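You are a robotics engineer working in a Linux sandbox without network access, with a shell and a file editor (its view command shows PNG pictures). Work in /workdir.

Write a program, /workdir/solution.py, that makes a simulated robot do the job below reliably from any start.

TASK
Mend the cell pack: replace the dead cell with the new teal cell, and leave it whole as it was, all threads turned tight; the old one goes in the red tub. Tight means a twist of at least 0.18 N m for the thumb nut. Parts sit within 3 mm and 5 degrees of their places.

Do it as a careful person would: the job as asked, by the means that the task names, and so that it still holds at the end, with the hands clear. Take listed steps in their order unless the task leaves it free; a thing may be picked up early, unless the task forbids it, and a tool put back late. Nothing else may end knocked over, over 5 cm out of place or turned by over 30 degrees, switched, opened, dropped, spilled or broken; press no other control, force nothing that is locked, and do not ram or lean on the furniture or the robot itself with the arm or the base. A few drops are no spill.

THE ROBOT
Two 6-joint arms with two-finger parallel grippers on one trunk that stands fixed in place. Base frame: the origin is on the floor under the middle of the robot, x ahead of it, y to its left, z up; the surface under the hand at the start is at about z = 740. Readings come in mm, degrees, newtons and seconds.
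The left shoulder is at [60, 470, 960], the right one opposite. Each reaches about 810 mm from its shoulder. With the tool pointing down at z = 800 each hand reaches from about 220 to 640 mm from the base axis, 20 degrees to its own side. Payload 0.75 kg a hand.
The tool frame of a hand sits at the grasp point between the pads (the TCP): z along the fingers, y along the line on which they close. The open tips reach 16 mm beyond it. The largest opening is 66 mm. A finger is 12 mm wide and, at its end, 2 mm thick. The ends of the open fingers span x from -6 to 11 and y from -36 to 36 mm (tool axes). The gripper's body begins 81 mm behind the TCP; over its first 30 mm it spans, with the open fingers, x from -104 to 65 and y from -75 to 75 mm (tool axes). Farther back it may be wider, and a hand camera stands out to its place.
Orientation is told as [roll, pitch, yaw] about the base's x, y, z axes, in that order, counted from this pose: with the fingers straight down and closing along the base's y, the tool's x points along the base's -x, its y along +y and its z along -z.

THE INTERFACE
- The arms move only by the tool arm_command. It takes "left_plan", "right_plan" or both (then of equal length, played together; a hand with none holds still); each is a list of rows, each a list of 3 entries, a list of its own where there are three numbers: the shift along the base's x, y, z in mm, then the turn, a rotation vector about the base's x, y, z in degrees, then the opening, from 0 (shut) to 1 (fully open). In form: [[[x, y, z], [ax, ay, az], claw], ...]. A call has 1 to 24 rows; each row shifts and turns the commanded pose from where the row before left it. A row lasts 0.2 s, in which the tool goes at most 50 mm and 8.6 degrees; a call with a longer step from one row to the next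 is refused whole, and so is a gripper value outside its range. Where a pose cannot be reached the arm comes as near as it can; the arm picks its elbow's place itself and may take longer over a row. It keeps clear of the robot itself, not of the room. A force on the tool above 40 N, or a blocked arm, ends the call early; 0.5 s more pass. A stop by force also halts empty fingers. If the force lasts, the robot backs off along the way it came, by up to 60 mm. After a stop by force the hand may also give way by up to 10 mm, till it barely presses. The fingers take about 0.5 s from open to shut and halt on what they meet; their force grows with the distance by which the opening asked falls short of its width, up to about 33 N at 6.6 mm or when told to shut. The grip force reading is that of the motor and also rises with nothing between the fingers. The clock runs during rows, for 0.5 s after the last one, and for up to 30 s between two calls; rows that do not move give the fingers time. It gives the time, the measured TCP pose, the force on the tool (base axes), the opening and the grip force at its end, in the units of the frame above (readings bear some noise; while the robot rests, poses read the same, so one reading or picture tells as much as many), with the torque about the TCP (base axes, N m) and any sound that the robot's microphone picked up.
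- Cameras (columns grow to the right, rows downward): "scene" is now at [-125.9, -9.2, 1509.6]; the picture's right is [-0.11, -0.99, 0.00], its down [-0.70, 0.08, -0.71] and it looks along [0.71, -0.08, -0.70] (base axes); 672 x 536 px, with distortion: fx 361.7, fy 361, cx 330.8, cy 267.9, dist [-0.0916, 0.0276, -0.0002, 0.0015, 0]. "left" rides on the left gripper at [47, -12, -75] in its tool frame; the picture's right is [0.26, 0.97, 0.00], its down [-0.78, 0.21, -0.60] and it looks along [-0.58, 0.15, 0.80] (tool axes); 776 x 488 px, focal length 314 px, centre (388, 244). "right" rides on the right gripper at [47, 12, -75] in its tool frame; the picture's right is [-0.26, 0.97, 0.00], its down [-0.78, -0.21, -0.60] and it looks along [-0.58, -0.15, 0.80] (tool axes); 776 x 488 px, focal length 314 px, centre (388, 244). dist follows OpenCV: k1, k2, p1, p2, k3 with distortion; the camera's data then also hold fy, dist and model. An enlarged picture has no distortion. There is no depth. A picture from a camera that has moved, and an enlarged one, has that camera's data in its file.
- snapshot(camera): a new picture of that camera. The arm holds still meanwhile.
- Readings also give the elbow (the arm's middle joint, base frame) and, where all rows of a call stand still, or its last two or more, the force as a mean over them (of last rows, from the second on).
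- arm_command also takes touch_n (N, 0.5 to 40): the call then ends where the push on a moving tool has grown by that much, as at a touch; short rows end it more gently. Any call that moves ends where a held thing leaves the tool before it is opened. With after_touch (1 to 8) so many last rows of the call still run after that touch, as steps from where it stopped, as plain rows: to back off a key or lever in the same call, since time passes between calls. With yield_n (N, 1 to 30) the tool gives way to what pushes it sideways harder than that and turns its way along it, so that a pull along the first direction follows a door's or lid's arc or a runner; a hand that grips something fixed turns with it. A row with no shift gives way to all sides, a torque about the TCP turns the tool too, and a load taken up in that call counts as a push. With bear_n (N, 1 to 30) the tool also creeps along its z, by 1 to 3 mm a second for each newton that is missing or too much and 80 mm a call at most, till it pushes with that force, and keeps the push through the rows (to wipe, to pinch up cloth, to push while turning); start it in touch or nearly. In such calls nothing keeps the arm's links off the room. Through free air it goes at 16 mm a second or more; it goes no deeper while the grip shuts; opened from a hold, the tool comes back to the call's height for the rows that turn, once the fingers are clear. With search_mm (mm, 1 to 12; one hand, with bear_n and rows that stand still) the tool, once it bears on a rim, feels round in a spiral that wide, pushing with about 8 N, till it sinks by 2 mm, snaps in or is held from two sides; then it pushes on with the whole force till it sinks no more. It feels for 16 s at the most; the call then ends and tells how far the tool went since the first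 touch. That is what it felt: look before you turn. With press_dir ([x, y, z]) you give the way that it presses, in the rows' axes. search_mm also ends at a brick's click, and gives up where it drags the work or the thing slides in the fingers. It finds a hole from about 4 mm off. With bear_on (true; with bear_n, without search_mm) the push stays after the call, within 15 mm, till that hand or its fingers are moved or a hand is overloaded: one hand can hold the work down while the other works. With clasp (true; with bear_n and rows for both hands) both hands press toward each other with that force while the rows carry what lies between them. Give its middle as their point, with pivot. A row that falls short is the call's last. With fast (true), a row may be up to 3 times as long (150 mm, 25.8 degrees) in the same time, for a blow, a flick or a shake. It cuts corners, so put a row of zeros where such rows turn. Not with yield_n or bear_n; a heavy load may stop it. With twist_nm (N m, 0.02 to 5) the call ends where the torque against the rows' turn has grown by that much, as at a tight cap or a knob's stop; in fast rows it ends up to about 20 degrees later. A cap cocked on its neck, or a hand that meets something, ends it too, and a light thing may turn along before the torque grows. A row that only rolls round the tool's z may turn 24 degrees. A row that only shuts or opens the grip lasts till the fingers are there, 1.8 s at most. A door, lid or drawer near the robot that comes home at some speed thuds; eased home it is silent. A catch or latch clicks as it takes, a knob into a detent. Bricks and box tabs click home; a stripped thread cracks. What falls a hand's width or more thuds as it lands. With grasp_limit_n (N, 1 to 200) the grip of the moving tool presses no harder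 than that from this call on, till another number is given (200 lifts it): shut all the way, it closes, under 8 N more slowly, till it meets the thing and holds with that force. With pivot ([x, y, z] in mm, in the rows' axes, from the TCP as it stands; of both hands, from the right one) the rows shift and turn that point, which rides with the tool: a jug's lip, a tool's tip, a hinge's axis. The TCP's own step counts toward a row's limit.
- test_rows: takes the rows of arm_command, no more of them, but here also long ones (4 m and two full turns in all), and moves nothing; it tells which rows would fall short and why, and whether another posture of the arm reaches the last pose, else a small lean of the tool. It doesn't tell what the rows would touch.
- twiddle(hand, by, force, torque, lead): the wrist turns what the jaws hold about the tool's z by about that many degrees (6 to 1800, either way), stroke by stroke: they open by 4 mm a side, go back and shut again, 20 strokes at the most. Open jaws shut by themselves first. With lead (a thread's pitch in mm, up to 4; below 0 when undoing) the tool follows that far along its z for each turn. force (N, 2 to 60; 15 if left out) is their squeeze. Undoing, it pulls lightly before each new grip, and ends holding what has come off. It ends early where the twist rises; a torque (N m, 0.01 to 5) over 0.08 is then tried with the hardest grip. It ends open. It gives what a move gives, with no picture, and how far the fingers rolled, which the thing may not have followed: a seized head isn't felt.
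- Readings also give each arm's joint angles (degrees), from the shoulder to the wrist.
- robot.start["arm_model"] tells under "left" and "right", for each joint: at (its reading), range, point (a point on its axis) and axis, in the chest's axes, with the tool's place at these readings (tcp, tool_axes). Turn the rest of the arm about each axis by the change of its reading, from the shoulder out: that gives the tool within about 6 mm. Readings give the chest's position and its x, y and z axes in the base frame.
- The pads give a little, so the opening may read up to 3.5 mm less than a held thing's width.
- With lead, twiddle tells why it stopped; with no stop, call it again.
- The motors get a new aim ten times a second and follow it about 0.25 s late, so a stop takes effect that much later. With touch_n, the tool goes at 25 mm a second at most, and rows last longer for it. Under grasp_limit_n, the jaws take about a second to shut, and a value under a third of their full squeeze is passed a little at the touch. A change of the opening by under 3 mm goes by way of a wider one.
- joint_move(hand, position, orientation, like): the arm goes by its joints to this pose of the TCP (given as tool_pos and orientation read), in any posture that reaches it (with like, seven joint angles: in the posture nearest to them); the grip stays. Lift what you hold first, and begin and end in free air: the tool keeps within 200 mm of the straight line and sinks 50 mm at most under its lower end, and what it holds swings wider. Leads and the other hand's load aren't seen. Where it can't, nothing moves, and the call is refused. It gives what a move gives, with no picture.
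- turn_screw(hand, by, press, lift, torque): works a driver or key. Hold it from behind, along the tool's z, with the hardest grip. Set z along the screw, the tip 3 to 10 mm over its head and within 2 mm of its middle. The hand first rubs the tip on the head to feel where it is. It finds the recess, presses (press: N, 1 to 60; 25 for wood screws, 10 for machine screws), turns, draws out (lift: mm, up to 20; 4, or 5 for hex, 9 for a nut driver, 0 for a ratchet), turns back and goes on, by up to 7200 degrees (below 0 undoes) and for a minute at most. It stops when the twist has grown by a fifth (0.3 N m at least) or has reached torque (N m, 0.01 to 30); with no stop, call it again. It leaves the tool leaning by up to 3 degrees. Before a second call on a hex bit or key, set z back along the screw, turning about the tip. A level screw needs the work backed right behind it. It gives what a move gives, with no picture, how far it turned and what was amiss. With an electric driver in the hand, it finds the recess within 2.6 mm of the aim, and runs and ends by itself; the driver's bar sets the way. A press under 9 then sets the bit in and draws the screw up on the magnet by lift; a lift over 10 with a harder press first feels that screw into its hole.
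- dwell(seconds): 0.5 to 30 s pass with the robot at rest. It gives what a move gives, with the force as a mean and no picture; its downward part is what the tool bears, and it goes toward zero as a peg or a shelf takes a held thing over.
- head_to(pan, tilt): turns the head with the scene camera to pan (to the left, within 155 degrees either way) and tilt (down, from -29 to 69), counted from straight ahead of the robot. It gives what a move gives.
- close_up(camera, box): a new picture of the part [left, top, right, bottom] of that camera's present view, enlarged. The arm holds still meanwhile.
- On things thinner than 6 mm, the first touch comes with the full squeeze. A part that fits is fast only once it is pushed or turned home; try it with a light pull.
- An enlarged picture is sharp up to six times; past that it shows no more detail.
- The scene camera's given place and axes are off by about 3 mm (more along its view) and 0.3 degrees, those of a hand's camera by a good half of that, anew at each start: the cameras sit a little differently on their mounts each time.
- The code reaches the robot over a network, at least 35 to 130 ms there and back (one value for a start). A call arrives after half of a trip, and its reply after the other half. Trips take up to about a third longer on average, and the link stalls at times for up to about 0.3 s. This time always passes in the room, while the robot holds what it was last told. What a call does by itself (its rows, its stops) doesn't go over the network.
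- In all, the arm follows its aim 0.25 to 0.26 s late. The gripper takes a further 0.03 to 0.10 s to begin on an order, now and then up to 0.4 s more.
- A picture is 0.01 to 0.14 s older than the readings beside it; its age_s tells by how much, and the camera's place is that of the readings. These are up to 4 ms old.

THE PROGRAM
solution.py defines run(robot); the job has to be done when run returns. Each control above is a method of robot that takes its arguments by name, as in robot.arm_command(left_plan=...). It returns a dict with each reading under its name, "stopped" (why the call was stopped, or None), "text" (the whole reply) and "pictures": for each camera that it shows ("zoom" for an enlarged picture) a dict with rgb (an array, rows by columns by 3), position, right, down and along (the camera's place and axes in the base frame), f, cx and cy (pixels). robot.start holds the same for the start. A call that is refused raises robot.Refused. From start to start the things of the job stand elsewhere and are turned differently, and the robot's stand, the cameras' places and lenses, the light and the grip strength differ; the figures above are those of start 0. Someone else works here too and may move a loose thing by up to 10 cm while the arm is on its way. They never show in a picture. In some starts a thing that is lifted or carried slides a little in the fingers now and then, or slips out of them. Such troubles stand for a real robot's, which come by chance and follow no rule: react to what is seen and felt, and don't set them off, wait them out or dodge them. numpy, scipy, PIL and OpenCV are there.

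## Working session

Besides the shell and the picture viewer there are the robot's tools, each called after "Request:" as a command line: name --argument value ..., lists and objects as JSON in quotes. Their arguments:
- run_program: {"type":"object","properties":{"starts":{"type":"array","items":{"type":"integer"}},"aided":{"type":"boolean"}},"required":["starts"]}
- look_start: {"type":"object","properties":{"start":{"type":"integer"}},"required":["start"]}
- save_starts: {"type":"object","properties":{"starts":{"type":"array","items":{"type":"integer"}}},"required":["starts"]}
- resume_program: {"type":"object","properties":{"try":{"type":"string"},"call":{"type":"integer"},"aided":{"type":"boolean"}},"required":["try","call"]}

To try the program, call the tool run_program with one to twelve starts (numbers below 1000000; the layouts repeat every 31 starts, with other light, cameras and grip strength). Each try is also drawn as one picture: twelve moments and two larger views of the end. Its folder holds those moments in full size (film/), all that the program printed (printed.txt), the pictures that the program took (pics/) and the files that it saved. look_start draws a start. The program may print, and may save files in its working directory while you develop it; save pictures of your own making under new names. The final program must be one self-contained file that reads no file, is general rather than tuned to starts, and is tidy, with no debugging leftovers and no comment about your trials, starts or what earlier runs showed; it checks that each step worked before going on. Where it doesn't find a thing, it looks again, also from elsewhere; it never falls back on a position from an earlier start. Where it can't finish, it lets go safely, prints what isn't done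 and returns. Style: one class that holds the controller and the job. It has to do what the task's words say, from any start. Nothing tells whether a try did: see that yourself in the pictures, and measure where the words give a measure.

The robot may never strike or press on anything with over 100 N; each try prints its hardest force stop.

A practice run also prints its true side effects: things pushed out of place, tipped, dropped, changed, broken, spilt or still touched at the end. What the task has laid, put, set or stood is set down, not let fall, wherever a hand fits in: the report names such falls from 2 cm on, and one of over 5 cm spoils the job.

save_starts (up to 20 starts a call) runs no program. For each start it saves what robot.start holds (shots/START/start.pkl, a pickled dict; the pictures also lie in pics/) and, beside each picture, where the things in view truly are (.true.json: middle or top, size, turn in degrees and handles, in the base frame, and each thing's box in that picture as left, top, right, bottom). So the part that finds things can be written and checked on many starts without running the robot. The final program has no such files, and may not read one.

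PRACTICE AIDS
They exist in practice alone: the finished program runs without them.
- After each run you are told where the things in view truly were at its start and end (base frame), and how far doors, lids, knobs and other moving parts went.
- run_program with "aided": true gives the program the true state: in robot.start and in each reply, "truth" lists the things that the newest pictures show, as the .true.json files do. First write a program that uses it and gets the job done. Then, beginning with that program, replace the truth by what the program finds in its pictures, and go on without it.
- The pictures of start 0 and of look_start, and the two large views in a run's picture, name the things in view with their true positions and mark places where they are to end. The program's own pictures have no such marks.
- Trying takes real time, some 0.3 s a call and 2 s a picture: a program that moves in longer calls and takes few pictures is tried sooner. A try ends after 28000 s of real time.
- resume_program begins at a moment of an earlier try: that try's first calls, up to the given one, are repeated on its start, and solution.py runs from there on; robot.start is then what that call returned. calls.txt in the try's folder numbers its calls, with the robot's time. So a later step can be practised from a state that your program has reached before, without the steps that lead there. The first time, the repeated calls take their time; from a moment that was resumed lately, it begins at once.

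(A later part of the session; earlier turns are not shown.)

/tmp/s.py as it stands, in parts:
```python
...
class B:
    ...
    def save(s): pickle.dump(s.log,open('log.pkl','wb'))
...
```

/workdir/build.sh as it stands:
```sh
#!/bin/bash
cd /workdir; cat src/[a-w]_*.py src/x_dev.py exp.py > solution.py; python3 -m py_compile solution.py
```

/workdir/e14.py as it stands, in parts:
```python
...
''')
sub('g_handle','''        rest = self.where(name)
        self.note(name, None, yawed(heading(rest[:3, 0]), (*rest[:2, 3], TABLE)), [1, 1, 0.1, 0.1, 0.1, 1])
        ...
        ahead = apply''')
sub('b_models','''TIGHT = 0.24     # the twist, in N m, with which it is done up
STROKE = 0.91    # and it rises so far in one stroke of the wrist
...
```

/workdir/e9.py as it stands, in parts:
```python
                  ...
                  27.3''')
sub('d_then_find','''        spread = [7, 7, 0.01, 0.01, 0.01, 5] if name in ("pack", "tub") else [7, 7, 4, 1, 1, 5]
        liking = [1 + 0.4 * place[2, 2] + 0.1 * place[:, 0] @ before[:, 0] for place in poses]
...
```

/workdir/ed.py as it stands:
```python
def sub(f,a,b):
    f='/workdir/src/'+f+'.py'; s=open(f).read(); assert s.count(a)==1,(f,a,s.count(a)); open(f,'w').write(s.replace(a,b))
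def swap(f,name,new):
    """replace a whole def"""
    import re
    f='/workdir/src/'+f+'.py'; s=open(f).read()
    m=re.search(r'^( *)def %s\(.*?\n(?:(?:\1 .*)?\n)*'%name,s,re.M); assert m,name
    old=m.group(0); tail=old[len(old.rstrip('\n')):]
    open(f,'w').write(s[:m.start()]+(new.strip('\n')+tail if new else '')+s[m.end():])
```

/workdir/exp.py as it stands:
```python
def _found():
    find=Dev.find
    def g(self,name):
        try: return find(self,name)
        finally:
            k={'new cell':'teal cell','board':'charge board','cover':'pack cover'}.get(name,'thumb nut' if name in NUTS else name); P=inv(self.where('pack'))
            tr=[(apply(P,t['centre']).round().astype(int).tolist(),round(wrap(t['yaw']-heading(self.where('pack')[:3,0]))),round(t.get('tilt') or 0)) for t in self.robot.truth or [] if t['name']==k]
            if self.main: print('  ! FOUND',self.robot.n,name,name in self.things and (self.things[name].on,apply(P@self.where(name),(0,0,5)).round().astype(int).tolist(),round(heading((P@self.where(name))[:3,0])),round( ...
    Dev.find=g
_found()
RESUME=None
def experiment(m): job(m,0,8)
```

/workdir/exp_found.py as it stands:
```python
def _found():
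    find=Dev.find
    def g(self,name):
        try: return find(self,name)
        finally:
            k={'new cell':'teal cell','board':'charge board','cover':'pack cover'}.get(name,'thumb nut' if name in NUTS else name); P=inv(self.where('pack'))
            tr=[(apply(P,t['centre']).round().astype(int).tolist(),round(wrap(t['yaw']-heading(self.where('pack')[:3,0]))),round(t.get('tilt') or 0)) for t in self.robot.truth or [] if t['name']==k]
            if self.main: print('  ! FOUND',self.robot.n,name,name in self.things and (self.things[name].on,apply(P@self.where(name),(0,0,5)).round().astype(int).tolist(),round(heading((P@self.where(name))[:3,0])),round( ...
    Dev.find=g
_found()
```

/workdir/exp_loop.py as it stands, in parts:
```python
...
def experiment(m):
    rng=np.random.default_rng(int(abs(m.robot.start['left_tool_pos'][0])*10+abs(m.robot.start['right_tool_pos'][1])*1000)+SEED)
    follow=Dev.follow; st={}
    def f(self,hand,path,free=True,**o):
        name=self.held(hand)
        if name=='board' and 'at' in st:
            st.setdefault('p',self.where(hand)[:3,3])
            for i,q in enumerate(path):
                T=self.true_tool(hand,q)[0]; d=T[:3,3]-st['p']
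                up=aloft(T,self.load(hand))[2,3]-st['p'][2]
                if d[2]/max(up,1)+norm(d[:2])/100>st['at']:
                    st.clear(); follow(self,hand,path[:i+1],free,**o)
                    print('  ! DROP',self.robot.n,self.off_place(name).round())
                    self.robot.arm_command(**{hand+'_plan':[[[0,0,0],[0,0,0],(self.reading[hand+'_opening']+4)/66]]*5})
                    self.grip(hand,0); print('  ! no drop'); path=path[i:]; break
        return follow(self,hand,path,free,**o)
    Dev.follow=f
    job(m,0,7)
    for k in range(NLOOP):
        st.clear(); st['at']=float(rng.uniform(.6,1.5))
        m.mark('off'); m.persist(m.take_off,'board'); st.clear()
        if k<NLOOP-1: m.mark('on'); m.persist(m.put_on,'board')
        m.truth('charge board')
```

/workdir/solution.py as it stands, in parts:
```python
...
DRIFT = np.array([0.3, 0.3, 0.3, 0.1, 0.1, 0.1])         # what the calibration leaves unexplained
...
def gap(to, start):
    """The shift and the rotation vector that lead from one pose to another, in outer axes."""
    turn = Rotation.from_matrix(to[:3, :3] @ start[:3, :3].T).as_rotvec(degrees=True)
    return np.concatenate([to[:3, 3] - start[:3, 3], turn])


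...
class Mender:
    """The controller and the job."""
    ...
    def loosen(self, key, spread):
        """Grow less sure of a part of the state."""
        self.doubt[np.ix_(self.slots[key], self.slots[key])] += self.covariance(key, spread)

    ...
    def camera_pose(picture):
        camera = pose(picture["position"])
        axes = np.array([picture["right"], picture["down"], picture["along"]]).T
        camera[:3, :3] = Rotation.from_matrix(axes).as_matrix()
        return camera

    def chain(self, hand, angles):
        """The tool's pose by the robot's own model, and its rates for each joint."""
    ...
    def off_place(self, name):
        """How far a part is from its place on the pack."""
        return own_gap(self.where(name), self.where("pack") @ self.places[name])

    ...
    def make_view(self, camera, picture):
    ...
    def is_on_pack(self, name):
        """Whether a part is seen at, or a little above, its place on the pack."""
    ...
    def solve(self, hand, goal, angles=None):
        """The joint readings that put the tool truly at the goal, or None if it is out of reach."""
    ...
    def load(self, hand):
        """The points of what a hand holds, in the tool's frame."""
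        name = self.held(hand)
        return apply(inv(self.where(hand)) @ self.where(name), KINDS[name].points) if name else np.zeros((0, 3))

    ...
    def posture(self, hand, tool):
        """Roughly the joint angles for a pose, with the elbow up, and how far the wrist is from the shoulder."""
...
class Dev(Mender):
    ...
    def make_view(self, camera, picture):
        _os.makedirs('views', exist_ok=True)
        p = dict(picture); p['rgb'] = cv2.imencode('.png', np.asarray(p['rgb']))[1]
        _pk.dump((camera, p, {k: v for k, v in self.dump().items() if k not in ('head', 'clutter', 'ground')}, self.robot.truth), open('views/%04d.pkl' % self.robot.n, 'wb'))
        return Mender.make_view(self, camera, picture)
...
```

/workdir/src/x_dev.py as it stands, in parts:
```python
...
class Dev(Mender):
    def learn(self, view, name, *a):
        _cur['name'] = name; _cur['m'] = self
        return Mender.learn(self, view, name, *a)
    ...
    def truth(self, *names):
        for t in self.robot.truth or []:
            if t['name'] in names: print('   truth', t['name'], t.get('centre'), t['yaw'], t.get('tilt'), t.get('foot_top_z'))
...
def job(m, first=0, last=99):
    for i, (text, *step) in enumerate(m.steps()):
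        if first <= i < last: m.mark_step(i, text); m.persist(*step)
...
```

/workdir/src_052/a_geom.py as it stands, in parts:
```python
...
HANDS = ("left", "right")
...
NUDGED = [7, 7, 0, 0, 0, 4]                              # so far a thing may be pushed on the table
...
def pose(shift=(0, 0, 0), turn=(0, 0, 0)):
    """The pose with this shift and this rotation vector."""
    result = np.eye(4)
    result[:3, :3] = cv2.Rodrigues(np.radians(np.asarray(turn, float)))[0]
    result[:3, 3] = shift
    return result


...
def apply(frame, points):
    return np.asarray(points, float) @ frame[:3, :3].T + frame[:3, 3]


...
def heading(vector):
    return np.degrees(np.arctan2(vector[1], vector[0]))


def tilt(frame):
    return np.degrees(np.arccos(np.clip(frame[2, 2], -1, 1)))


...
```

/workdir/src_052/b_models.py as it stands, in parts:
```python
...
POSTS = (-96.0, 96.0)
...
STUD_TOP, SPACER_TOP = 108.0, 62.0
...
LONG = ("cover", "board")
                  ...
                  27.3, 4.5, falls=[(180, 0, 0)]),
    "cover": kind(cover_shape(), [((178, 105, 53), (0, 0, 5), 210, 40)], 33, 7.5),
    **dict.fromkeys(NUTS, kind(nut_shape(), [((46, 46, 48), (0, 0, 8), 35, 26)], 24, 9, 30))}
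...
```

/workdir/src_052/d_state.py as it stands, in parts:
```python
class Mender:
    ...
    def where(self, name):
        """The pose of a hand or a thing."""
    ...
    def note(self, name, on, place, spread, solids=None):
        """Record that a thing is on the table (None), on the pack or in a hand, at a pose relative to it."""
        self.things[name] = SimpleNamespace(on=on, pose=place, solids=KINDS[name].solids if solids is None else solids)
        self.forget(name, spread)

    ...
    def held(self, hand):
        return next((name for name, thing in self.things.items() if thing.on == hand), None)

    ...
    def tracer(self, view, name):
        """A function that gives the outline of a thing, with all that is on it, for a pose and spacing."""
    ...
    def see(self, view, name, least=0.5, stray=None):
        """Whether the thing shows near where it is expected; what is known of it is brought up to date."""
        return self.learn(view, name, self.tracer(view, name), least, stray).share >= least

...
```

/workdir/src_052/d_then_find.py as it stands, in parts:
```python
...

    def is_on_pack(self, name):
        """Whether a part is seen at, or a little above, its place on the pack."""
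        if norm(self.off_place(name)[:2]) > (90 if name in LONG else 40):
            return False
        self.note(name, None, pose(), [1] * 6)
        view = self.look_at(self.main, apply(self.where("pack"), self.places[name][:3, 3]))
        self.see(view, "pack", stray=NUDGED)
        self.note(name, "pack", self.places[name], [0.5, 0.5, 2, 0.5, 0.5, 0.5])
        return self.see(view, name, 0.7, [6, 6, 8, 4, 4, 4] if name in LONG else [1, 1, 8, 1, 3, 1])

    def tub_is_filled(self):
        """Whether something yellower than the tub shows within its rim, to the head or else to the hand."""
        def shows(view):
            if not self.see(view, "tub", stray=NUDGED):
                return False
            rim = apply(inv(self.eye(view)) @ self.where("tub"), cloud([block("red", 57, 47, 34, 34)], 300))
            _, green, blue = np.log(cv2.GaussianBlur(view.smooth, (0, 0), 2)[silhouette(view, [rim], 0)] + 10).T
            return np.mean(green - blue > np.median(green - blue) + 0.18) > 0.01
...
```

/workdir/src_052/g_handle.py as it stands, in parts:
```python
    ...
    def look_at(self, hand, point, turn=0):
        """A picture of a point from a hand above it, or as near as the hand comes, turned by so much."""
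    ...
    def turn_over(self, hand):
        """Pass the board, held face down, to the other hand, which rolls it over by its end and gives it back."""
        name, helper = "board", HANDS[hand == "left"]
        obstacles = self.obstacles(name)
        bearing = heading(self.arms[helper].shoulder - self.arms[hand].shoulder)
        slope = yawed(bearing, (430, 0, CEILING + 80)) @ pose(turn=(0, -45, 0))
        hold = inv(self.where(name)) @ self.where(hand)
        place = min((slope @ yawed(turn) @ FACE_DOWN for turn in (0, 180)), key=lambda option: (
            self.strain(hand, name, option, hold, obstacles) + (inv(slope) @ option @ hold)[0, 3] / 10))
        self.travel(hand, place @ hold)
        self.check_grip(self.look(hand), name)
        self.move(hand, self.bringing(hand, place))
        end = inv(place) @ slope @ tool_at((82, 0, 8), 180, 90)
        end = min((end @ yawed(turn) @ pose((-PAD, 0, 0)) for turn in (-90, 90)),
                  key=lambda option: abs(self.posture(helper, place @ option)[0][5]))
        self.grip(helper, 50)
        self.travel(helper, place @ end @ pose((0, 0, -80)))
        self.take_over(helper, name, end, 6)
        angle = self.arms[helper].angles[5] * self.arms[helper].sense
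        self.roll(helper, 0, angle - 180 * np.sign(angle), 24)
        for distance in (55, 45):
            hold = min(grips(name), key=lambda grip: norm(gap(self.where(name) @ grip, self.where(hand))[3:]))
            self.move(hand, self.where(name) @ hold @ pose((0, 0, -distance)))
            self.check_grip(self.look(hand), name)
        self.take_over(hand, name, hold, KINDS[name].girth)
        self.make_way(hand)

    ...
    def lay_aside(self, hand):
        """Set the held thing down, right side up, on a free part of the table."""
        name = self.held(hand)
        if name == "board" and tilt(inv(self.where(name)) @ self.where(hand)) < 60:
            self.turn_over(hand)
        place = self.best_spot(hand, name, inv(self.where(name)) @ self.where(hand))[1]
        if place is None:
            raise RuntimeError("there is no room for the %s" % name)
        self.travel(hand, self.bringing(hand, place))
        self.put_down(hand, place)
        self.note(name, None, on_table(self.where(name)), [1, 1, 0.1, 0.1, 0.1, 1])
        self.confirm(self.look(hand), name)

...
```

Request:
run_program --starts '[476082]' --aided true

```text
start 476082: the program ran to its end; ended at 427 s after 201 calls; force stops 0; side effects: none; picture: runs/059_start476082/film.png
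truly, at the start (base frame, mm): cell pack base middle [453.0, 52.0, 794.0], turned -89.0 degrees; teal cell middle [451.0, 117.0, 785.0], turned -89.0 degrees; teal cell middle [452.0, 91.0, 785.0], turned -89.0 degrees; teal cell middle [452.0, 65.0, 785.0], turned -89.0 degrees; teal cell middle [565.0, -54.0, 772.0], turned 152.0 degrees; teal cell middle [454.0, 13.0, 785.0], turned -89.0 degrees; teal cell middle [454.0, -13.0, 785.0], turned -89.0 degrees; cell spacer middle [453.0, 52.0, 805.0], turned -89.0 degrees; charge board middle [452.0, 52.0, 823.0], turned -89.0 degrees; pack cover middle [453.0, 52.0, 832.0], turned -89.0 degrees; thumb nut middle [451.0, 148.0, 844.0], turned -89.0 degrees; thumb nut middle [455.0, -44.0, 844.0], turned -89.0 degrees; dead cell middle [453.0, 39.0, 785.0], turned -89.0 degrees; red tub top [382.0, -228.0, 744.0], turned -90.0 degrees; reject tub middle [382.0, -228.0, 757.0], turned -90.0 degrees; turbine casing middle [362.0, 425.0, 762.0], turned 180.0 degrees
truly, at the end (base frame, mm): cell pack base middle [371.0, 140.0, 794.0], turned -88.0 degrees; teal cell middle [368.0, 205.0, 785.0], turned -88.0 degrees; teal cell middle [369.0, 179.0, 785.0], turned -88.0 degrees; teal cell middle [370.0, 153.0, 785.0], turned -88.0 degrees; teal cell middle [292.0, 75.0, 772.0], turned -174.0 degrees; teal cell middle [372.0, 101.0, 785.0], turned -88.0 degrees; teal cell middle [373.0, 75.0, 785.0], turned -88.0 degrees; cell spacer middle [371.0, 140.0, 805.0], turned -88.0 degrees; charge board middle [545.0, 252.0, 745.0], turned -60.0 degrees; pack cover middle [487.0, 221.0, 744.0], turned -60.0 degrees; thumb nut middle [576.0, 326.0, 747.0], turned -107.0 degrees; thumb nut middle [294.0, -21.0, 747.0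], turned 161.0 degrees; dead cell middle [371.0, 127.0, 785.0], turned -88.0 degrees; red tub top [382.0, -228.0, 744.0], turned -90.0 degrees; turbine cover middle [527.0, 415.0, 751.0], turned 0.0 degrees; turbine casing middle [362.0, 425.0, 762.0], turned 180.0 degrees
```

```bash
cd /workdir && grep MARK runs/059_start476082/log.txt | tail -4 && cat > t43.py <<'E'
import pickle,json,glob,sys,numpy as np
from PIL import Image
exec(open('solution.py').read())
import os; os.makedirs('/tmp/t43',exist_ok=True); os.chdir('/tmp/t43')
n=int([l for l in open('/workdir/runs/059_start476082/log.txt') if l.startswith('MARK 6 ')][0].split()[-3])
m=Dev.__new__(Dev); m.__dict__.update(pickle.load(open('/workdir/runs/059_start476082/state_%d.pkl'%n,'rb'))); m.robot=SimpleNamespace(n=0,truth=None)
f='/workdir/runs/058_start476082/pics/210_left'
p=json.load(open(f+'.json')); p['rgb']=np.array(Image.open(f+'.png').convert('RGB'))
a=m.arms['left']; goal=m.camera_pose(p)@inv(a.mount); q=m.posture('left',goal)[0]
for _ in range(20):
    T,R=m.chain('left',q); q=q+np.linalg.solve(R,gap(goal,T))
a.angles=q; m.reading['left_opening']=66; m.loosen(('left','drift'),DRIFT); m.loosen('pack',[3,3,0,0,0,1])
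m.look_at=lambda *a: Mender.make_view(m,'left',p)
print(m.is_on_pack('cover'),m.off_place('cover'))
E
python3 t43.py
```

```text
MARK 5 take off the second nut 118 t 250.6
MARK 6 take off the cover 163 t 370.0
MARK 7 take off the board 181 t 396.6
MARK end 201 t 426.8
  fit 0 left pack 133 0.56  [ 1.5  3.2 -0.2 -0.1  0.  -1.1]
  fit 0 left cover 75 0.40 WIDE [ 0.1 -5.  14.1 -1.6 -0.6 -0.4]
False [-0.  0.  0. -0. -0. -0.]
```

```bash
cd /workdir && python3 - <<'E'
from ed import *
swap('d_then_find','is_on_pack','''    def is_on_pack(self, name):
        """Whether a part is seen at or above its place on the pack; a long one may hang aslant on the studs."""
        def attempt(ends, least=np.inf):
            place = self.places[name] @ pose((0, 0, np.mean(ends)), (0, heading((np.ptp(POSTS), ends[0] - ends[1])), 0))
            self.note(name, "pack", place, [0.5, 0.5, 2, 0.5, 0.5, 0.5])
            result = self.learn(view, name, self.tracer(view, name), least, stray)
            return result.merit * result.share, result.share >= least

        if norm(self.off_place(name)[:2]) > (90 if name in LONG else 40):
            return False
        self.note(name, None, pose(), [1] * 6)
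        view = self.look_at(self.main, apply(self.where("pack"), self.places[name][:3, 3]))
        self.see(view, "pack", stray=NUDGED)
        stray = [6, 6, 6, 4, 3, 4] if name in LONG else [1, 1, 8, 1, 3, 1]
        heights = np.linspace(0, STUD_TOP - self.places[name][2, 3], 3 if name in LONG else 1)
        return attempt(max(itertools.product(heights, repeat=2), key=attempt), 0.7)[1]
''')
E
./build.sh; time python3 t43.py
```

```text
  fit 0 left pack 133 0.56  [ 1.5  3.2 -0.2 -0.1  0.  -1.1]
  fit 0 left cover 85 0.44 WIDE [ 0.2 -4.7 13.6 -0.5 -1.  -0.7]
  fit 0 left cover 82 0.44 WIDE [ 0.5 -5.3  9.5 -0.7  2.4 -0.4]
  fit 0 left cover 83 0.44 WIDE [ 0.5 -5.2  4.3 -0.9  5.  -0.6]
  fit 0 left cover 74 0.40 WIDE [-0.5 -5.   9.1 -1.5 -3.3 -0.2]
  fit 0 left cover 76 0.41 WIDE [ 0.  -5.2  4.3 -0.8 -0.6 -0.4]
  fit 0 left cover 72 0.39 WIDE [-0.  -5.1 -0.8 -1.2  2.4 -0.4]
  fit 0 left cover 85 0.45 WIDE [-0.8 -5.9  5.4 -1.1 -5.6  0.1]
  fit 0 left cover 73 0.39 WIDE [-0.1 -5.2 -0.5 -1.8 -3.1 -0.2]
  fit 0 left cover 82 0.44 WIDE [-0.2 -5.8 -4.8 -1.  -0.1 -0.1]
  fit 0 left cover 85 0.45 WIDE [-0.8 -5.9  5.4 -1.1 -5.6  0.1]
False [-0.    0.   10.    0.    5.95 -0.  ]
real	0m10.026s
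user	0m9.885s
sys	0m0.880s
```

```bash
cd /workdir && python3 - <<'E'
from PIL import Image
a=Image.open('/tmp/t43/fits/0000_pack.jpg').crop((200,10,600,340)).resize((720,594)); b=Image.open('/tmp/t43/fits/0000_cover.jpg').crop((200,10,600,340)).resize((720,594))
im=Image.new('RGB',(1440,594)); im.paste(a,(0,0)); im.paste(b,(720,0)); im.save('/tmp/a.png')
E
```

```text
(no output)
```

View /tmp/a.png

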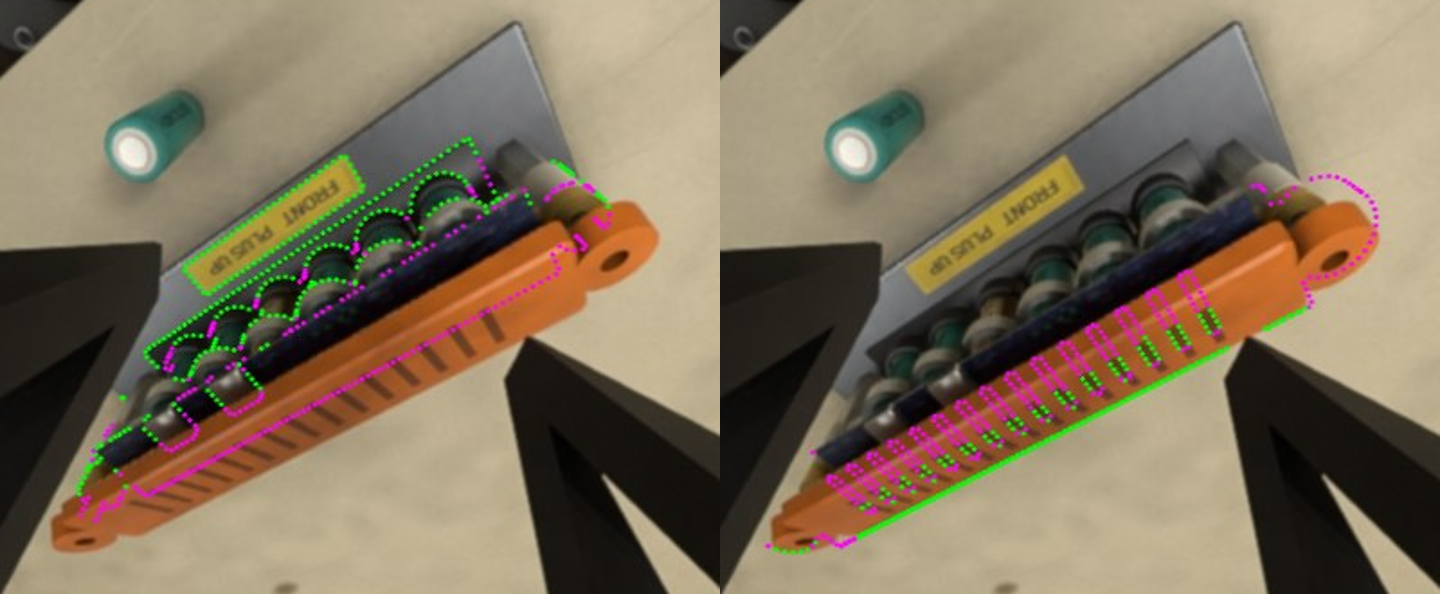

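```bash
cd /workdir && python3 - <<'E'
from ed import *
swap('d_then_find','is_on_pack','''    def is_on_pack(self, name):
        """Whether a part is seen at or above its place on the pack; a long one may hang cocked on the studs."""
        def attempt(offset, least=np.inf):
            self.note(name, "pack", self.places[name] @ offset, [0.5, 0.5, 2, 0.5, 0.5, 0.5])
            result = self.learn(view, name, self.tracer(view, name), least, stray)
            return result.merit * result.share, result.share >= least

        if norm(self.off_place(name)[:2]) > (90 if name in LONG else 40):
            return False
        self.note(name, None, pose(), [1] * 6)
        view = self.look_at(self.main, apply(self.where("pack"), self.places[name][:3, 3]))
        self.see(view, "pack", stray=NUDGED)
        stray = [6, 6, 8, 6, 4, 4] if name in LONG else [1, 1, 8, 1, 3, 1]
        cocked = [pose((0, roll / 12, 14), (roll, 0, 0)) for roll in range(-30, 31, 10) if name in LONG]
        return attempt(max([pose()] + cocked, key=attempt), 0.7)[1]
''')
E
./build.sh; time python3 t43.py
```

```text
  fit 0 left pack 133 0.56  [ 1.5  3.2 -0.2 -0.1  0.  -1.1]
  fit 0 left cover 42 0.31  [ 0.1  0.6  5.5 -0.   0.  -0. ]
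  fit 0 left cover 407 0.96  [-0.2  0.2  1.3  0.2  0.   0. ]
  fit 0 left cover 409 0.96 WIDE [-0.1  0.1  0.7 -9.2 -0.  -0. ]
  fit 0 left cover 408 0.96 WIDE [ -0.1  -0.6   0.5 -19.   -0.   -0. ]
  fit 0 left cover 54 0.36 WIDE [-0.1 -5.4  1.  -4.4  0.5  0.4]
  fit 0 left cover 42 0.33 WIDE [-0.2 -6.9  2.6 -0.2 -0.1 -0.1]
  fit 0 left cover 28 0.27 WIDE [-0.8  5.3 -2.2  0.   2.9  0.2]
  fit 0 left cover 23 0.24 WIDE [-0.6  4.5 -6.2 -0.6  2.7 -0.2]
  fit 0 left cover 409 0.96 WIDE [-0.1  0.1  0.7 -9.2 -0.  -0. ]
True [ -0.1   -1.37  14.6  -29.19  -0.04  -0.01]
real	0m8.044s
user	0m7.987s
sys	0m0.662s
```

```bash
cd /workdir && python3 - <<'E'
from ed import *
sub('d_then_find','for roll in range(-30, 31, 10) if','for roll in range(-30, 31, 15) if')
sub('b_models','''210, 40)], 33, 7.5),''','''210, 40)], 33, 7.5, falls=[(180, 0, 0)]),''')
sub('g_handle','''"""Pass the board, held face down, to the other hand, which rolls it over by its end and gives it back."""
        name, helper = "board", HANDS''','''"""Pass a long part, held face down, to the other hand, which rolls it over by its end and gives it back."""
        name, helper = self.held(hand), HANDS''')
sub('g_handle','''if name == "board" and tilt(inv''','''if name in LONG and tilt(inv''')
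s=open('exp_loop.py').read().replace("'board'","PART").replace("job(m,0,7)","job(m,0,6)").replace("m.truth('charge board')","m.truth('pack cover')").replace("uniform(.6,1.5)","uniform(.45,1.25)")
open('exp_loop2.py','w').write(s)
E
(cat exp_found.py; echo "SEED=1;NLOOP=5;PART='cover'"; cat exp_loop2.py) > exp.py; ./build.sh; grep -n '"board"' src/*.py | cut -c1-150
```

```text
src/b_models.py:120:LONG = ("cover", "board")
src/b_models.py:129:    "board": kind(board_shape(), [((42, 52, 85), (0, 0, 4), 174, 28), ((165, 152, 72), (0, 0, 0), 206, 16),
src/d_state.py:17:        self.places = {"board": pose((0, 0, 78)), "cover": pose((0, 0, 88)),
src/g_handle.py:48:        if loose and name == "board":
src/h_job.py:74:        for name in ("cover", "board"):
src/h_job.py:225:                *[("take off the " + name, self.take_off, name) for name in NUTS + ("cover", "board")],
src/h_job.py:227:                *[("fit the " + name, self.put_on, name) for name in ("new cell", "board", "cover")],
```

Request:
run_program --starts '[500,501,502,503,504,505]' --aided true

```text
start 500: the program ran to its end; ended at 731 s after 418 calls; force stops 0; side effects: none; picture: runs/060_start500/film.png
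truly, at the start (base frame, mm): cell pack base middle [401.0, 121.0, 794.0], turned -56.0 degrees; teal cell middle [365.0, 175.0, 785.0], turned -56.0 degrees; teal cell middle [379.0, 153.0, 785.0], turned -56.0 degrees; teal cell middle [394.0, 131.0, 785.0], turned -56.0 degrees; teal cell middle [397.0, -44.0, 772.0], turned -13.0 degrees; teal cell middle [423.0, 88.0, 785.0], turned -56.0 degrees; teal cell middle [437.0, 67.0, 785.0], turned -56.0 degrees; cell spacer middle [401.0, 121.0, 805.0], turned -56.0 degrees; charge board middle [400.0, 120.0, 823.0], turned -56.0 degrees; pack cover middle [401.0, 121.0, 832.0], turned -56.0 degrees; thumb nut middle [347.0, 200.0, 844.0], turned -56.0 degrees; thumb nut middle [454.0, 41.0, 844.0], turned -56.0 degrees; dead cell middle [408.0, 110.0, 785.0], turned -56.0 degrees; red tub top [382.0, -228.0, 744.0], turned -90.0 degrees; turbine casing middle [362.0, 425.0, 762.0], turned 180.0 degrees; reject tub middle [382.0, -228.0, 757.0], turned -90.0 degrees
truly, at the end (base frame, mm): cell pack base middle [370.0, 169.0, 794.0], turned -56.0 degrees; teal cell middle [334.0, 223.0, 785.0], turned -56.0 degrees; teal cell middle [348.0, 201.0, 785.0], turned -56.0 degrees; teal cell middle [363.0, 179.0, 785.0], turned -56.0 degrees; teal cell middle [530.0, 298.0, 772.0], turned 24.0 degrees; teal cell middle [392.0, 136.0, 785.0], turned -56.0 degrees; teal cell middle [406.0, 115.0, 785.0], turned -56.0 degrees; cell spacer middle [370.0, 169.0, 805.0], turned -56.0 degrees; charge board middle [369.0, 168.0, 823.0], turned -56.0 degrees; pack cover middle [453.0, 253.0, 744.0], turned -45.0 degrees; thumb nut middle [487.0, 326.0, 747.0], turned -98.0 degrees; thumb nut middle [588.0, 360.0, 747.0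], turned -138.0 degrees; dead cell middle [377.0, 158.0, 785.0], turned -56.0 degrees; red tub top [382.0, -228.0, 744.0], turned -90.0 degrees; turbine cover middle [527.0, 415.0, 751.0], turned 0.0 degrees; turbine casing middle [362.0, 425.0, 762.0], turned 180.0 degrees
160 the cover has slipped from the fingers take_off>pick>move>f>grip>command>command
219 the cover has slipped from the fingers take_off>pick>rise>move>f>grip>command>command
278 the cover has slipped from the fingers take_off>pick>rise>move>f>grip>command>command
335 the cover has slipped from the fingers take_off>pick>move>f>grip>command>command
395 the cover has slipped from the fingers take_off>pick>rise>move>f>grip>command>command

start 501: the program ran to its end; ended at 799 s after 420 calls; force stops 0; side effects: none; picture: runs/060_start501/film.png
truly, at the start (base frame, mm): cell pack base middle [475.0, 215.0, 794.0], turned -106.0 degrees; teal cell middle [494.0, 278.0, 785.0], turned -106.0 degrees; teal cell middle [486.0, 253.0, 785.0], turned -106.0 degrees; teal cell middle [479.0, 228.0, 785.0], turned -106.0 degrees; teal cell middle [639.0, 115.0, 772.0], turned 174.0 degrees; teal cell middle [464.0, 178.0, 785.0], turned -106.0 degrees; teal cell middle [457.0, 153.0, 785.0], turned -106.0 degrees; cell spacer middle [475.0, 215.0, 805.0], turned -106.0 degrees; charge board middle [475.0, 216.0, 823.0], turned -106.0 degrees; pack cover middle [475.0, 215.0, 832.0], turned -106.0 degrees; thumb nut middle [502.0, 308.0, 844.0], turned -106.0 degrees; thumb nut middle [449.0, 123.0, 844.0], turned -106.0 degrees; dead cell middle [472.0, 203.0, 785.0], turned -106.0 degrees; red tub top [432.0, -28.0, 744.0], turned -90.0 degrees; reject tub middle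 [432.0, -28.0, 757.0], turned -90.0 degrees; cell holder middle [587.0, -28.0, 750.0], turned -90.0 degrees
truly, at the end (base frame, mm): cell pack base middle [476.0, 215.0, 794.0], turned -106.0 degrees; teal cell middle [494.0, 277.0, 785.0], turned -106.0 degrees; teal cell middle [486.0, 252.0, 785.0], turned -106.0 degrees; teal cell middle [479.0, 227.0, 785.0], turned -106.0 degrees; teal cell middle [366.0, 218.0, 772.0], turned -90.0 degrees; teal cell middle [465.0, 177.0, 785.0], turned -106.0 degrees; teal cell middle [458.0, 152.0, 785.0], turned -106.0 degrees; cell spacer middle [476.0, 214.0, 805.0], turned -106.0 degrees; charge board middle [475.0, 214.0, 823.0], turned -106.0 degrees; pack cover middle [544.0, 413.0, 744.0], turned 15.0 degrees; thumb nut middle [355.0, 68.0, 747.0], turned 140.0 degrees; thumb nut middle [439.0, 457.0, 747.0], turned -96.0 degrees; dead cell middle [472.0, 202.0, 785.0], turned -106.0 degrees; red tub top [432.0, -28.0, 744.0], turned -90.0 degrees; turbine cover middle [577.0, 615.0, 751.0], turned 0.0 degrees; leaflet middle [786.0, 323.0, 873.0], turned -96.0 degrees
146 the cover has slipped from the fingers take_off>pick>move>f>grip>command>command
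207 the cover has slipped from the fingers take_off>pick>rise>move>f>grip>command>command
269 the cover has slipped from the fingers take_off>pick>rise>move>f>grip>command>command
324 the cover has slipped from the fingers take_off>pick>move>f>grip>command>command
386 the cover has slipped from the fingers take_off>make_handy>lay_aside>travel>f>grip>command>command

start 502: the program ran to its end; ended at 975 s after 531 calls; force stops 0; side effects: none; picture: runs/060_start502/film.png
truly, at the start (base frame, mm): cell pack base middle [427.0, 100.0, 794.0], turned -79.0 degrees; teal cell middle [414.0, 164.0, 785.0], turned -79.0 degrees; teal cell middle [419.0, 139.0, 785.0], turned -79.0 degrees; teal cell middle [424.0, 113.0, 785.0], turned -79.0 degrees; teal cell middle [572.0, -11.0, 772.0], turned 123.0 degrees; teal cell middle [434.0, 62.0, 785.0], turned -79.0 degrees; teal cell middle [440.0, 37.0, 785.0], turned -79.0 degrees; cell spacer middle [427.0, 100.0, 805.0], turned -79.0 degrees; charge board middle [426.0, 100.0, 823.0], turned -79.0 degrees; pack cover middle [427.0, 100.0, 832.0], turned -79.0 degrees; thumb nut middle [408.0, 194.0, 844.0], turned -79.0 degrees; thumb nut middle [446.0, 6.0, 844.0], turned -79.0 degrees; dead cell middle [429.0, 88.0, 785.0], turned -79.0 degrees; red tub top [382.0, -128.0, 744.0], turned -90.0 degrees; reject tub middle [382.0, -128.0, 757.0], turned -90.0 degrees; cell holder middle [537.0, -128.0, 750.0], turned -90.0 degrees
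truly, at the end (base frame, mm): cell pack base middle [387.0, 156.0, 794.0], turned -79.0 degrees; teal cell middle [375.0, 220.0, 785.0], turned -79.0 degrees; teal cell middle [380.0, 195.0, 785.0], turned -79.0 degrees; teal cell middle [384.0, 169.0, 785.0], turned -79.0 degrees; teal cell middle [308.0, 67.0, 772.0], turned -126.0 degrees; teal cell middle [394.0, 118.0, 785.0], turned -79.0 degrees; teal cell middle [399.0, 92.0, 785.0], turned -79.0 degrees; cell spacer middle [386.0, 156.0, 805.0], turned -79.0 degrees; charge board middle [386.0, 156.0, 823.0], turned -79.0 degrees; pack cover middle [486.0, 249.0, 744.0], turned -60.0 degrees; thumb nut middle [427.0, 397.0, 747.0], turned -156.0 degrees; thumb nut middle [561.0, 398.0, 747.0], turned -84.0 degrees; dead cell middle [389.0, 144.0, 785.0], turned -79.0 degrees; red tub top [382.0, -128.0, 744.0], turned -90.0 degrees; turbine cover middle [527.0, 515.0, 751.0], turned 0.0 degrees; turbine casing middle [362.0, 525.0, 762.0], turned 180.0 degrees
170 the cover has slipped from the fingers take_off>make_handy>lay_aside>travel>f>grip>command>command
268 the cover has slipped from the fingers take_off>pick>move>f>grip>command>command
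337 the cover has slipped from the fingers take_off>make_handy>lay_aside>travel>f>grip>command>command
445 the cover has slipped from the fingers take_off>pick>move>f>grip>command>command
508 the cover has slipped from the fingers take_off>pick>rise>move>f>grip>command>command

start 503: the program ran to its end; ended at 1007 s after 501 calls; force stops 0; side effects: none; picture: runs/060_start503/film.png
truly, at the start (base frame, mm): cell pack base middle [401.0, 105.0, 794.0], turned -102.0 degrees; teal cell middle [414.0, 169.0, 785.0], turned -102.0 degrees; teal cell middle [409.0, 143.0, 785.0], turned -102.0 degrees; teal cell middle [404.0, 118.0, 785.0], turned -102.0 degrees; teal cell middle [484.0, -93.0, 772.0], turned -130.0 degrees; teal cell middle [393.0, 67.0, 785.0], turned -102.0 degrees; teal cell middle [388.0, 42.0, 785.0], turned -102.0 degrees; cell spacer middle [401.0, 105.0, 805.0], turned -102.0 degrees; charge board middle [401.0, 105.0, 823.0], turned -102.0 degrees; pack cover middle [401.0, 105.0, 832.0], turned -102.0 degrees; thumb nut middle [420.0, 199.0, 844.0], turned -102.0 degrees; thumb nut middle [382.0, 11.0, 844.0], turned -102.0 degrees; dead cell middle [398.0, 93.0, 785.0], turned -102.0 degrees; red tub top [382.0, -228.0, 744.0], turned -90.0 degrees; reject tub middle [382.0, -228.0, 757.0], turned -90.0 degrees; turbine casing middle [362.0, 425.0, 762.0], turned 180.0 degrees
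truly, at the end (base frame, mm): cell pack base middle [379.0, 134.0, 794.0], turned -102.0 degrees; teal cell middle [392.0, 197.0, 785.0], turned -102.0 degrees; teal cell middle [387.0, 171.0, 785.0], turned -102.0 degrees; teal cell middle [381.0, 146.0, 785.0], turned -102.0 degrees; teal cell middle [287.0, 81.0, 772.0], turned -93.0 degrees; teal cell middle [371.0, 95.0, 785.0], turned -102.0 degrees; teal cell middle [366.0, 70.0, 785.0], turned -102.0 degrees; cell spacer middle [379.0, 133.0, 805.0], turned -102.0 degrees; charge board middle [378.0, 134.0, 823.0], turned -102.0 degrees; pack cover middle [515.0, 278.0, 744.0], turned -45.0 degrees; thumb nut middle [572.0, 310.0, 747.0], turned -137.0 degrees; thumb nut middle [601.0, 370.0, 747.0], turned -166.0 degrees; dead cell middle [376.0, 121.0, 785.0], turned -102.0 degrees; red tub top [382.0, -228.0, 744.0], turned -90.0 degrees; turbine cover middle [527.0, 415.0, 751.0], turned 0.0 degrees; turbine casing middle [362.0, 425.0, 762.0], turned 180.0 degrees
177 the cover has slipped from the fingers take_off>pick>move>f>grip>command>command
240 the cover has slipped from the fingers take_off>pick>move>f>grip>command>command
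298 the cover has slipped from the fingers take_off>pick>move>f>grip>command>command
364 the cover has slipped from the fingers take_off>pick>rise>move>f>grip>command>command
423 the cover has slipped from the fingers take_off>make_handy>lay_aside>travel>f>grip>command>command
445 the cover cannot be gripped where it is take_off>make_handy>fetch>pick>seize>hover

start 504: the program ran to its end; ended at 999 s after 533 calls; force stops 0; side effects: none; picture: runs/060_start504/film.png
truly, at the start (base frame, mm): cell pack base middle [497.0, 155.0, 794.0], turned -76.0 degrees; teal cell middle [481.0, 218.0, 785.0], turned -76.0 degrees; teal cell middle [487.0, 193.0, 785.0], turned -76.0 degrees; teal cell middle [494.0, 168.0, 785.0], turned -76.0 degrees; teal cell middle [593.0, -54.0, 772.0], turned -11.0 degrees; teal cell middle [506.0, 118.0, 785.0], turned -76.0 degrees; teal cell middle [513.0, 92.0, 785.0], turned -76.0 degrees; cell spacer middle [497.0, 155.0, 805.0], turned -76.0 degrees; charge board middle [496.0, 155.0, 823.0], turned -76.0 degrees; pack cover middle [497.0, 155.0, 832.0], turned -76.0 degrees; thumb nut middle [473.0, 248.0, 844.0], turned -76.0 degrees; thumb nut middle [520.0, 62.0, 844.0], turned -76.0 degrees; dead cell middle [500.0, 143.0, 785.0], turned -76.0 degrees; red tub top [382.0, -78.0, 744.0], turned -90.0 degrees; reject tub middle [382.0, -78.0, 757.0], turned -90.0 degrees; cell holder middle [537.0, -78.0, 750.0], turned -90.0 degrees
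truly, at the end (base frame, mm): cell pack base middle [433.0, 211.0, 794.0], turned -73.0 degrees; teal cell middle [415.0, 273.0, 785.0], turned -74.0 degrees; teal cell middle [422.0, 248.0, 785.0], turned -74.0 degrees; teal cell middle [430.0, 223.0, 785.0], turned -74.0 degrees; teal cell middle [293.0, 42.0, 772.0], turned 57.0 degrees; teal cell middle [444.0, 173.0, 785.0], turned -74.0 degrees; teal cell middle [452.0, 148.0, 785.0], turned -74.0 degrees; cell spacer middle [433.0, 211.0, 805.0], turned -73.0 degrees; charge board middle [433.0, 211.0, 823.0], turned -73.0 degrees; pack cover middle [337.0, 147.0, 744.0], turned -75.0 degrees; thumb nut middle [454.0, 493.0, 747.0], turned -94.0 degrees; dead cell middle [437.0, 198.0, 785.0], turned -74.0 degrees; red tub top [382.0, -78.0, 744.0], turned -90.0 degrees; reject tub middle [382.0, -78.0, 757.0], turned -90.0 degrees; cell holder middle [537.0, -78.0, 750.0], turned -90.0 degrees; processor cooler middle [477.0, -545.0, 757.0], turned -90.0 degrees
172 the cover has slipped from the fingers take_off>pick>rise>move>f>grip>command>command
234 the cover has slipped from the fingers take_off>pick>move>f>grip>command>command
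299 the cover has slipped from the fingers take_off>make_handy>lay_aside>travel>f>grip>command>command
318 the cover cannot be gripped where it is take_off>make_handy>fetch>pick>seize>hover
407 the cover has slipped from the fingers take_off>make_handy>lay_aside>travel>f>grip>command>command
425 the cover cannot be gripped where it is take_off>make_handy>fetch>pick>seize>hover
512 the cover has slipped from the fingers take_off>pick>rise>move>f>grip>command>command

start 505: the program ran to its end; ended at 895 s after 491 calls; force stops 0; side effects: none; picture: runs/060_start505/film.png
truly, at the start (base frame, mm): cell pack base middle [496.0, 202.0, 794.0], turned -43.0 degrees; teal cell middle [449.0, 246.0, 785.0], turned -43.0 degrees; teal cell middle [468.0, 229.0, 785.0], turned -43.0 degrees; teal cell middle [487.0, 211.0, 785.0], turned -43.0 degrees; teal cell middle [529.0, 8.0, 772.0], turned -175.0 degrees; teal cell middle [525.0, 176.0, 785.0], turned -43.0 degrees; teal cell middle [544.0, 158.0, 785.0], turned -43.0 degrees; cell spacer middle [496.0, 202.0, 805.0], turned -43.0 degrees; charge board middle [496.0, 202.0, 823.0], turned -43.0 degrees; pack cover middle [496.0, 202.0, 832.0], turned -43.0 degrees; thumb nut middle [426.0, 267.0, 844.0], turned -43.0 degrees; thumb nut middle [567.0, 137.0, 844.0], turned -43.0 degrees; dead cell middle [506.0, 193.0, 785.0], turned -43.0 degrees; red tub top [382.0, -128.0, 744.0], turned -90.0 degrees; reject tub middle [382.0, -128.0, 757.0], turned -90.0 degrees; cell holder middle [537.0, -128.0, 750.0], turned -90.0 degrees
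truly, at the end (base frame, mm): cell pack base middle [428.0, 239.0, 794.0], turned -42.0 degrees; teal cell middle [380.0, 283.0, 785.0], turned -42.0 degrees; teal cell middle [399.0, 266.0, 785.0], turned -42.0 degrees; teal cell middle [418.0, 248.0, 785.0], turned -42.0 degrees; teal cell middle [317.0, 54.0, 772.0], turned -82.0 degrees; teal cell middle [457.0, 213.0, 785.0], turned -42.0 degrees; teal cell middle [476.0, 196.0, 785.0], turned -42.0 degrees; cell spacer middle [428.0, 239.0, 805.0], turned -42.0 degrees; charge board middle [428.0, 239.0, 823.0], turned -42.0 degrees; pack cover middle [395.0, 101.0, 744.0], turned -60.0 degrees; thumb nut middle [305.0, 113.0, 747.0], turned -170.0 degrees; thumb nut middle [529.0, 401.0, 747.0], turned -50.0 degrees; dead cell middle [437.0, 231.0, 785.0], turned -42.0 degrees; red tub top [382.0, -128.0, 744.0], turned -90.0 degrees; reject tub middle [382.0, -128.0, 757.0], turned -90.0 degrees; cell holder middle [537.0, -128.0, 750.0], turned -90.0 degrees
166 the cover has slipped from the fingers take_off>make_handy>lay_aside>travel>f>grip>command>command
186 the cover cannot be gripped where it is take_off>make_handy>fetch>pick>seize>hover
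275 the cover has slipped from the fingers take_off>pick>move>f>grip>command>command
334 the cover has slipped from the fingers take_off>make_handy>lay_aside>travel>f>grip>command>command
408 the cover has slipped from the fingers take_off>pick>rise>move>f>grip>command>command
466 the cover has slipped from the fingers take_off>pick>rise>move>f>grip>command>command
```

```bash
cd /workdir; for d in runs/060*; do echo $d; grep -E "DROP|FOUND|no drop|Error|take_over|sweep" $d/log.txt | sed 's/  */ /g' | cut -c1-130; done
```

```text
runs/060_start500
 ! DROP 158 [-1. -0. 36. 0. -0. 0.]
 ! FOUND 165 cover ('pack', [0, 1, 93], 0, 1) true [([-3, 1, 92], 0, 0)]
 ! DROP 217 [ 1. 0. 46. -0. -0. -0.]
 ! FOUND 223 cover ('pack', [-1, 1, 93], 0, 0) true [([-3, 1, 92], 0, 0)]
 ! DROP 276 [ 3. 0. 47. -0. 0. 0.]
 ! FOUND 282 cover ('pack', [0, -1, 93], 0, 1) true [([-3, -1, 92], 0, 0)]
 ! DROP 333 [-0. 0. 36. -0. -0. -0.]
 ! FOUND 340 cover ('pack', [-1, 0, 93], 0, 0) true [([-3, 1, 92], 0, 0)]
 ! DROP 393 [ 0. 0. 48. 0. -0. -0.]
 ! FOUND 399 cover ('pack', [-1, 0, 93], 0, 2) true [([-3, 0, 92], 0, 0)]
runs/060_start501
 ! DROP 144 [ 0. -0. 24. -0. -0. -0.]
 ! FOUND 151 cover ('pack', [0, 0, 93], 0, 2) true [([0, 1, 92], 0, 0)]
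 ! DROP 205 [ 0. -1. 47. -0. 0. -0.]
 ! FOUND 211 cover ('pack', [-1, 0, 93], 0, 2) true [([1, 2, 92], 0, 0)]
 ! DROP 267 [ 1. -1. 46. -0. -0. 0.]
 ! FOUND 273 cover ('pack', [0, 0, 93], 0, 2) true [([1, 1, 92], 0, 0)]
 ! DROP 322 [-1. 0. 32. -0. 0. 0.]
 ! FOUND 329 cover ('pack', [0, 0, 93], 0, 4) true [([1, 2, 92], 0, 0)]
 ! DROP 384 [-26. 5. 46. 1. -0. 16.]
 ! FOUND 397 cover (None, [-38, 93, 10], -147, 5) true [([-37, 93, 9], 33, 5)]
runs/060_start502
 ! DROP 168 [-7. 20. 48. -0. -0. 3.]
 ! FOUND 181 cover (None, [-11, 79, 2], -4, 179) true [([-8, 79, 4], -4, 180)]
 take_over 209 right 7.9 [37. 21. 80. 44. 55. 18.] 0.1s
 take_over 218 left 33.0 [ 39. 30. 72. 42. 53. 107.] 0.1s
 ! DROP 266 [-0. -0. 25. -0. 0. 0.]
 ! FOUND 273 cover ('pack', [0, 0, 93], 0, 2) true [([1, 0, 92], 0, 0)]
 ! DROP 335 [-6. 20. 46. -0. 0. 3.]
 ! FOUND 348 cover (None, [30, 83, -1], 15, 178) true [([-8, 68, 10], 16, 172)]
 take_over 372 right 7.9 [37. 23. 77. 41. 58. 21.] 0.1s
 take_over 381 left 32.9 [ 39. 29. 75. 46. 51. 106.] 0.1s
 ! DROP 443 [ 1. 0. 28. 0. -0. 0.]
 ! FOUND 450 cover ('pack', [0, -1, 94], 0, 2) true [([1, 0, 92], 0, 0)]
 ! DROP 506 [ 1. 1. 47. 0. 0. 0.]
 ! FOUND 512 cover ('pack', [0, 0, 94], 0, 0) true [([1, 1, 92], 0, 0)]
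runs/060_start503
 ! DROP 175 [ 1. 2. 26. 0. -0. -0.]
 ! FOUND 182 cover ('pack', [0, 0, 94], 0, 3) true [([0, -2, 92], 0, 0)]
 ! DROP 238 [ 1. 1. 26. 0. -0. -0.]
 ! FOUND 245 cover ('pack', [0, 0, 94], 0, 0) true [([0, -2, 92], 0, 0)]
 ! DROP 296 [ 1. 0. 36. -0. -0. 0.]
 ! FOUND 302 cover ('pack', [0, 0, 94], 0, 3) true [([1, -1, 92], 0, 0)]
 ! DROP 362 [-0. 0. 47. -0. -0. -0.]
 ! FOUND 368 cover ('pack', [0, 0, 94], 0, 0) true [([0, -3, 92], 0, 0)]
 ! DROP 421 [-19. 20. 48. -1. 0. 8.]
 ! FOUND 438 cover (None, [-37, 60, -1], -4, 178) true [([-27, 54, 10], -3, 167)]
 sweep_clear 445 [-31.3 80.3 149.5] [466. 147. 890.] yaw -12 lean 10 0.3s
 ! FOUND 456 cover (None, [-26, 99, 3], -1, 179) true [([-26, 96, 4], 0, 180)]
 take_over 481 right 8.0 [38. 23. 79. 40. 56. 23.] 0.1s
 take_over 490 left 32.8 [ 40. 31. 75. 45. 53. -72.] 0.1s
runs/060_start504
 ! DROP 170 [-1. -1. 46. -0. 0. 0.]
 ! FOUND 176 cover ('pack', [0, -1, 94], 0, 0) true [([-3, 1, 92], 0, 0)]
 ! DROP 232 [-0. -0. 31. -0. -0. -0.]
 ! FOUND 239 cover ('pack', [0, 0, 94], 0, 0) true [([-4, 2, 92], 0, 0)]
 ! DROP 297 [ 9. -22. 46. -1. -0. 0.]
 ! FOUND 310 cover (None, [15, -52, 2], 1, 178) true [([7, -51, 10], 1, 162)]
 sweep_clear 318 [ 21.8 -73.9 149.5] [368. 165. 889.] yaw -74 lean 21 0.2s
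 ! FOUND 329 cover (None, [13, -87, 4], -1, 179) true [([10, -86, 4], 0, 180)]
 take_over 350 right 7.9 [38. 23. 76. 40. 56. 19.] 0.1s
 take_over 359 left 32.6 [ 39. 29. 76. 42. 52. -73.] 0.1s
 ! DROP 405 [ 13. -23. 48. -0. -0. -0.]
 ! FOUND 418 cover (None, [15, -57, 9], 11, 179) true [([10, -56, 10], 11, 169)]
 sweep_clear 425 [ 21.4 -77.2 149.4] [364. 164. 889.] yaw -74 lean 21 0.2s
 ! FOUND 436 cover (None, [14, -91, 4], 5, 179) true [([11, -88, 4], 5, 180)]
 take_over 457 right 8.1 [38. 23. 77. 40. 56. 18.] 0.1s
 take_over 466 left 32.7 [ 40. 29. 76. 42. 51. -72.] 0.1s
 ! DROP 510 [-0. -0. 46. -0. -0. -0.]
 ! FOUND 516 cover ('pack', [0, -1, 94], 0, 0) true [([-5, 2, 92], 1, 0)]
runs/060_start505
 ! DROP 164 [ 16. -18. 47. -1. 0. -4.]
 ! FOUND 177 cover (None, [12, -51, 10], 0, 178) true [([10, -53, 10], 0, 162)]
 sweep_clear 186 [ 21.3 -74.6 148.2] [395. 168. 888.] yaw -42 lean 20 0.3s
 ! FOUND 197 cover (None, [14, -87, 4], -1, 179) true [([11, -88, 4], -1, 180)]
 take_over 219 right 7.7 [37. 22. 78. 42. 58. 21.] 0.1s
 take_over 228 left 32.8 [ 39. 35. 66. 43. 62. -71.] 0.1s
 ! DROP 273 [-0. 0. 28. 0. -0. -0.]
 ! FOUND 280 cover ('pack', [0, 0, 93], 0, 4) true [([-2, -1, 92], 0, 0)]
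 ! DROP 332 [ 16. -22. 49. -0. 0. -4.]
 ! FOUND 345 cover (None, [8, -69, 5], -2, 0) true [([7, -71, 4], -2, 0)]
 ! DROP 406 [-1. 0. 46. -0. 0. -0.]
 ! FOUND 412 cover ('pack', [-2, 1, 93], 0, 4) true [([-3, 0, 92], 0, 0)]
 ! DROP 464 [ 0. -0. 46. -0. 0. 0.]
 ! FOUND 470 cover ('pack', [0, 0, 93], 0, 1) true [([-2, -1, 92], 0, 0)]
```

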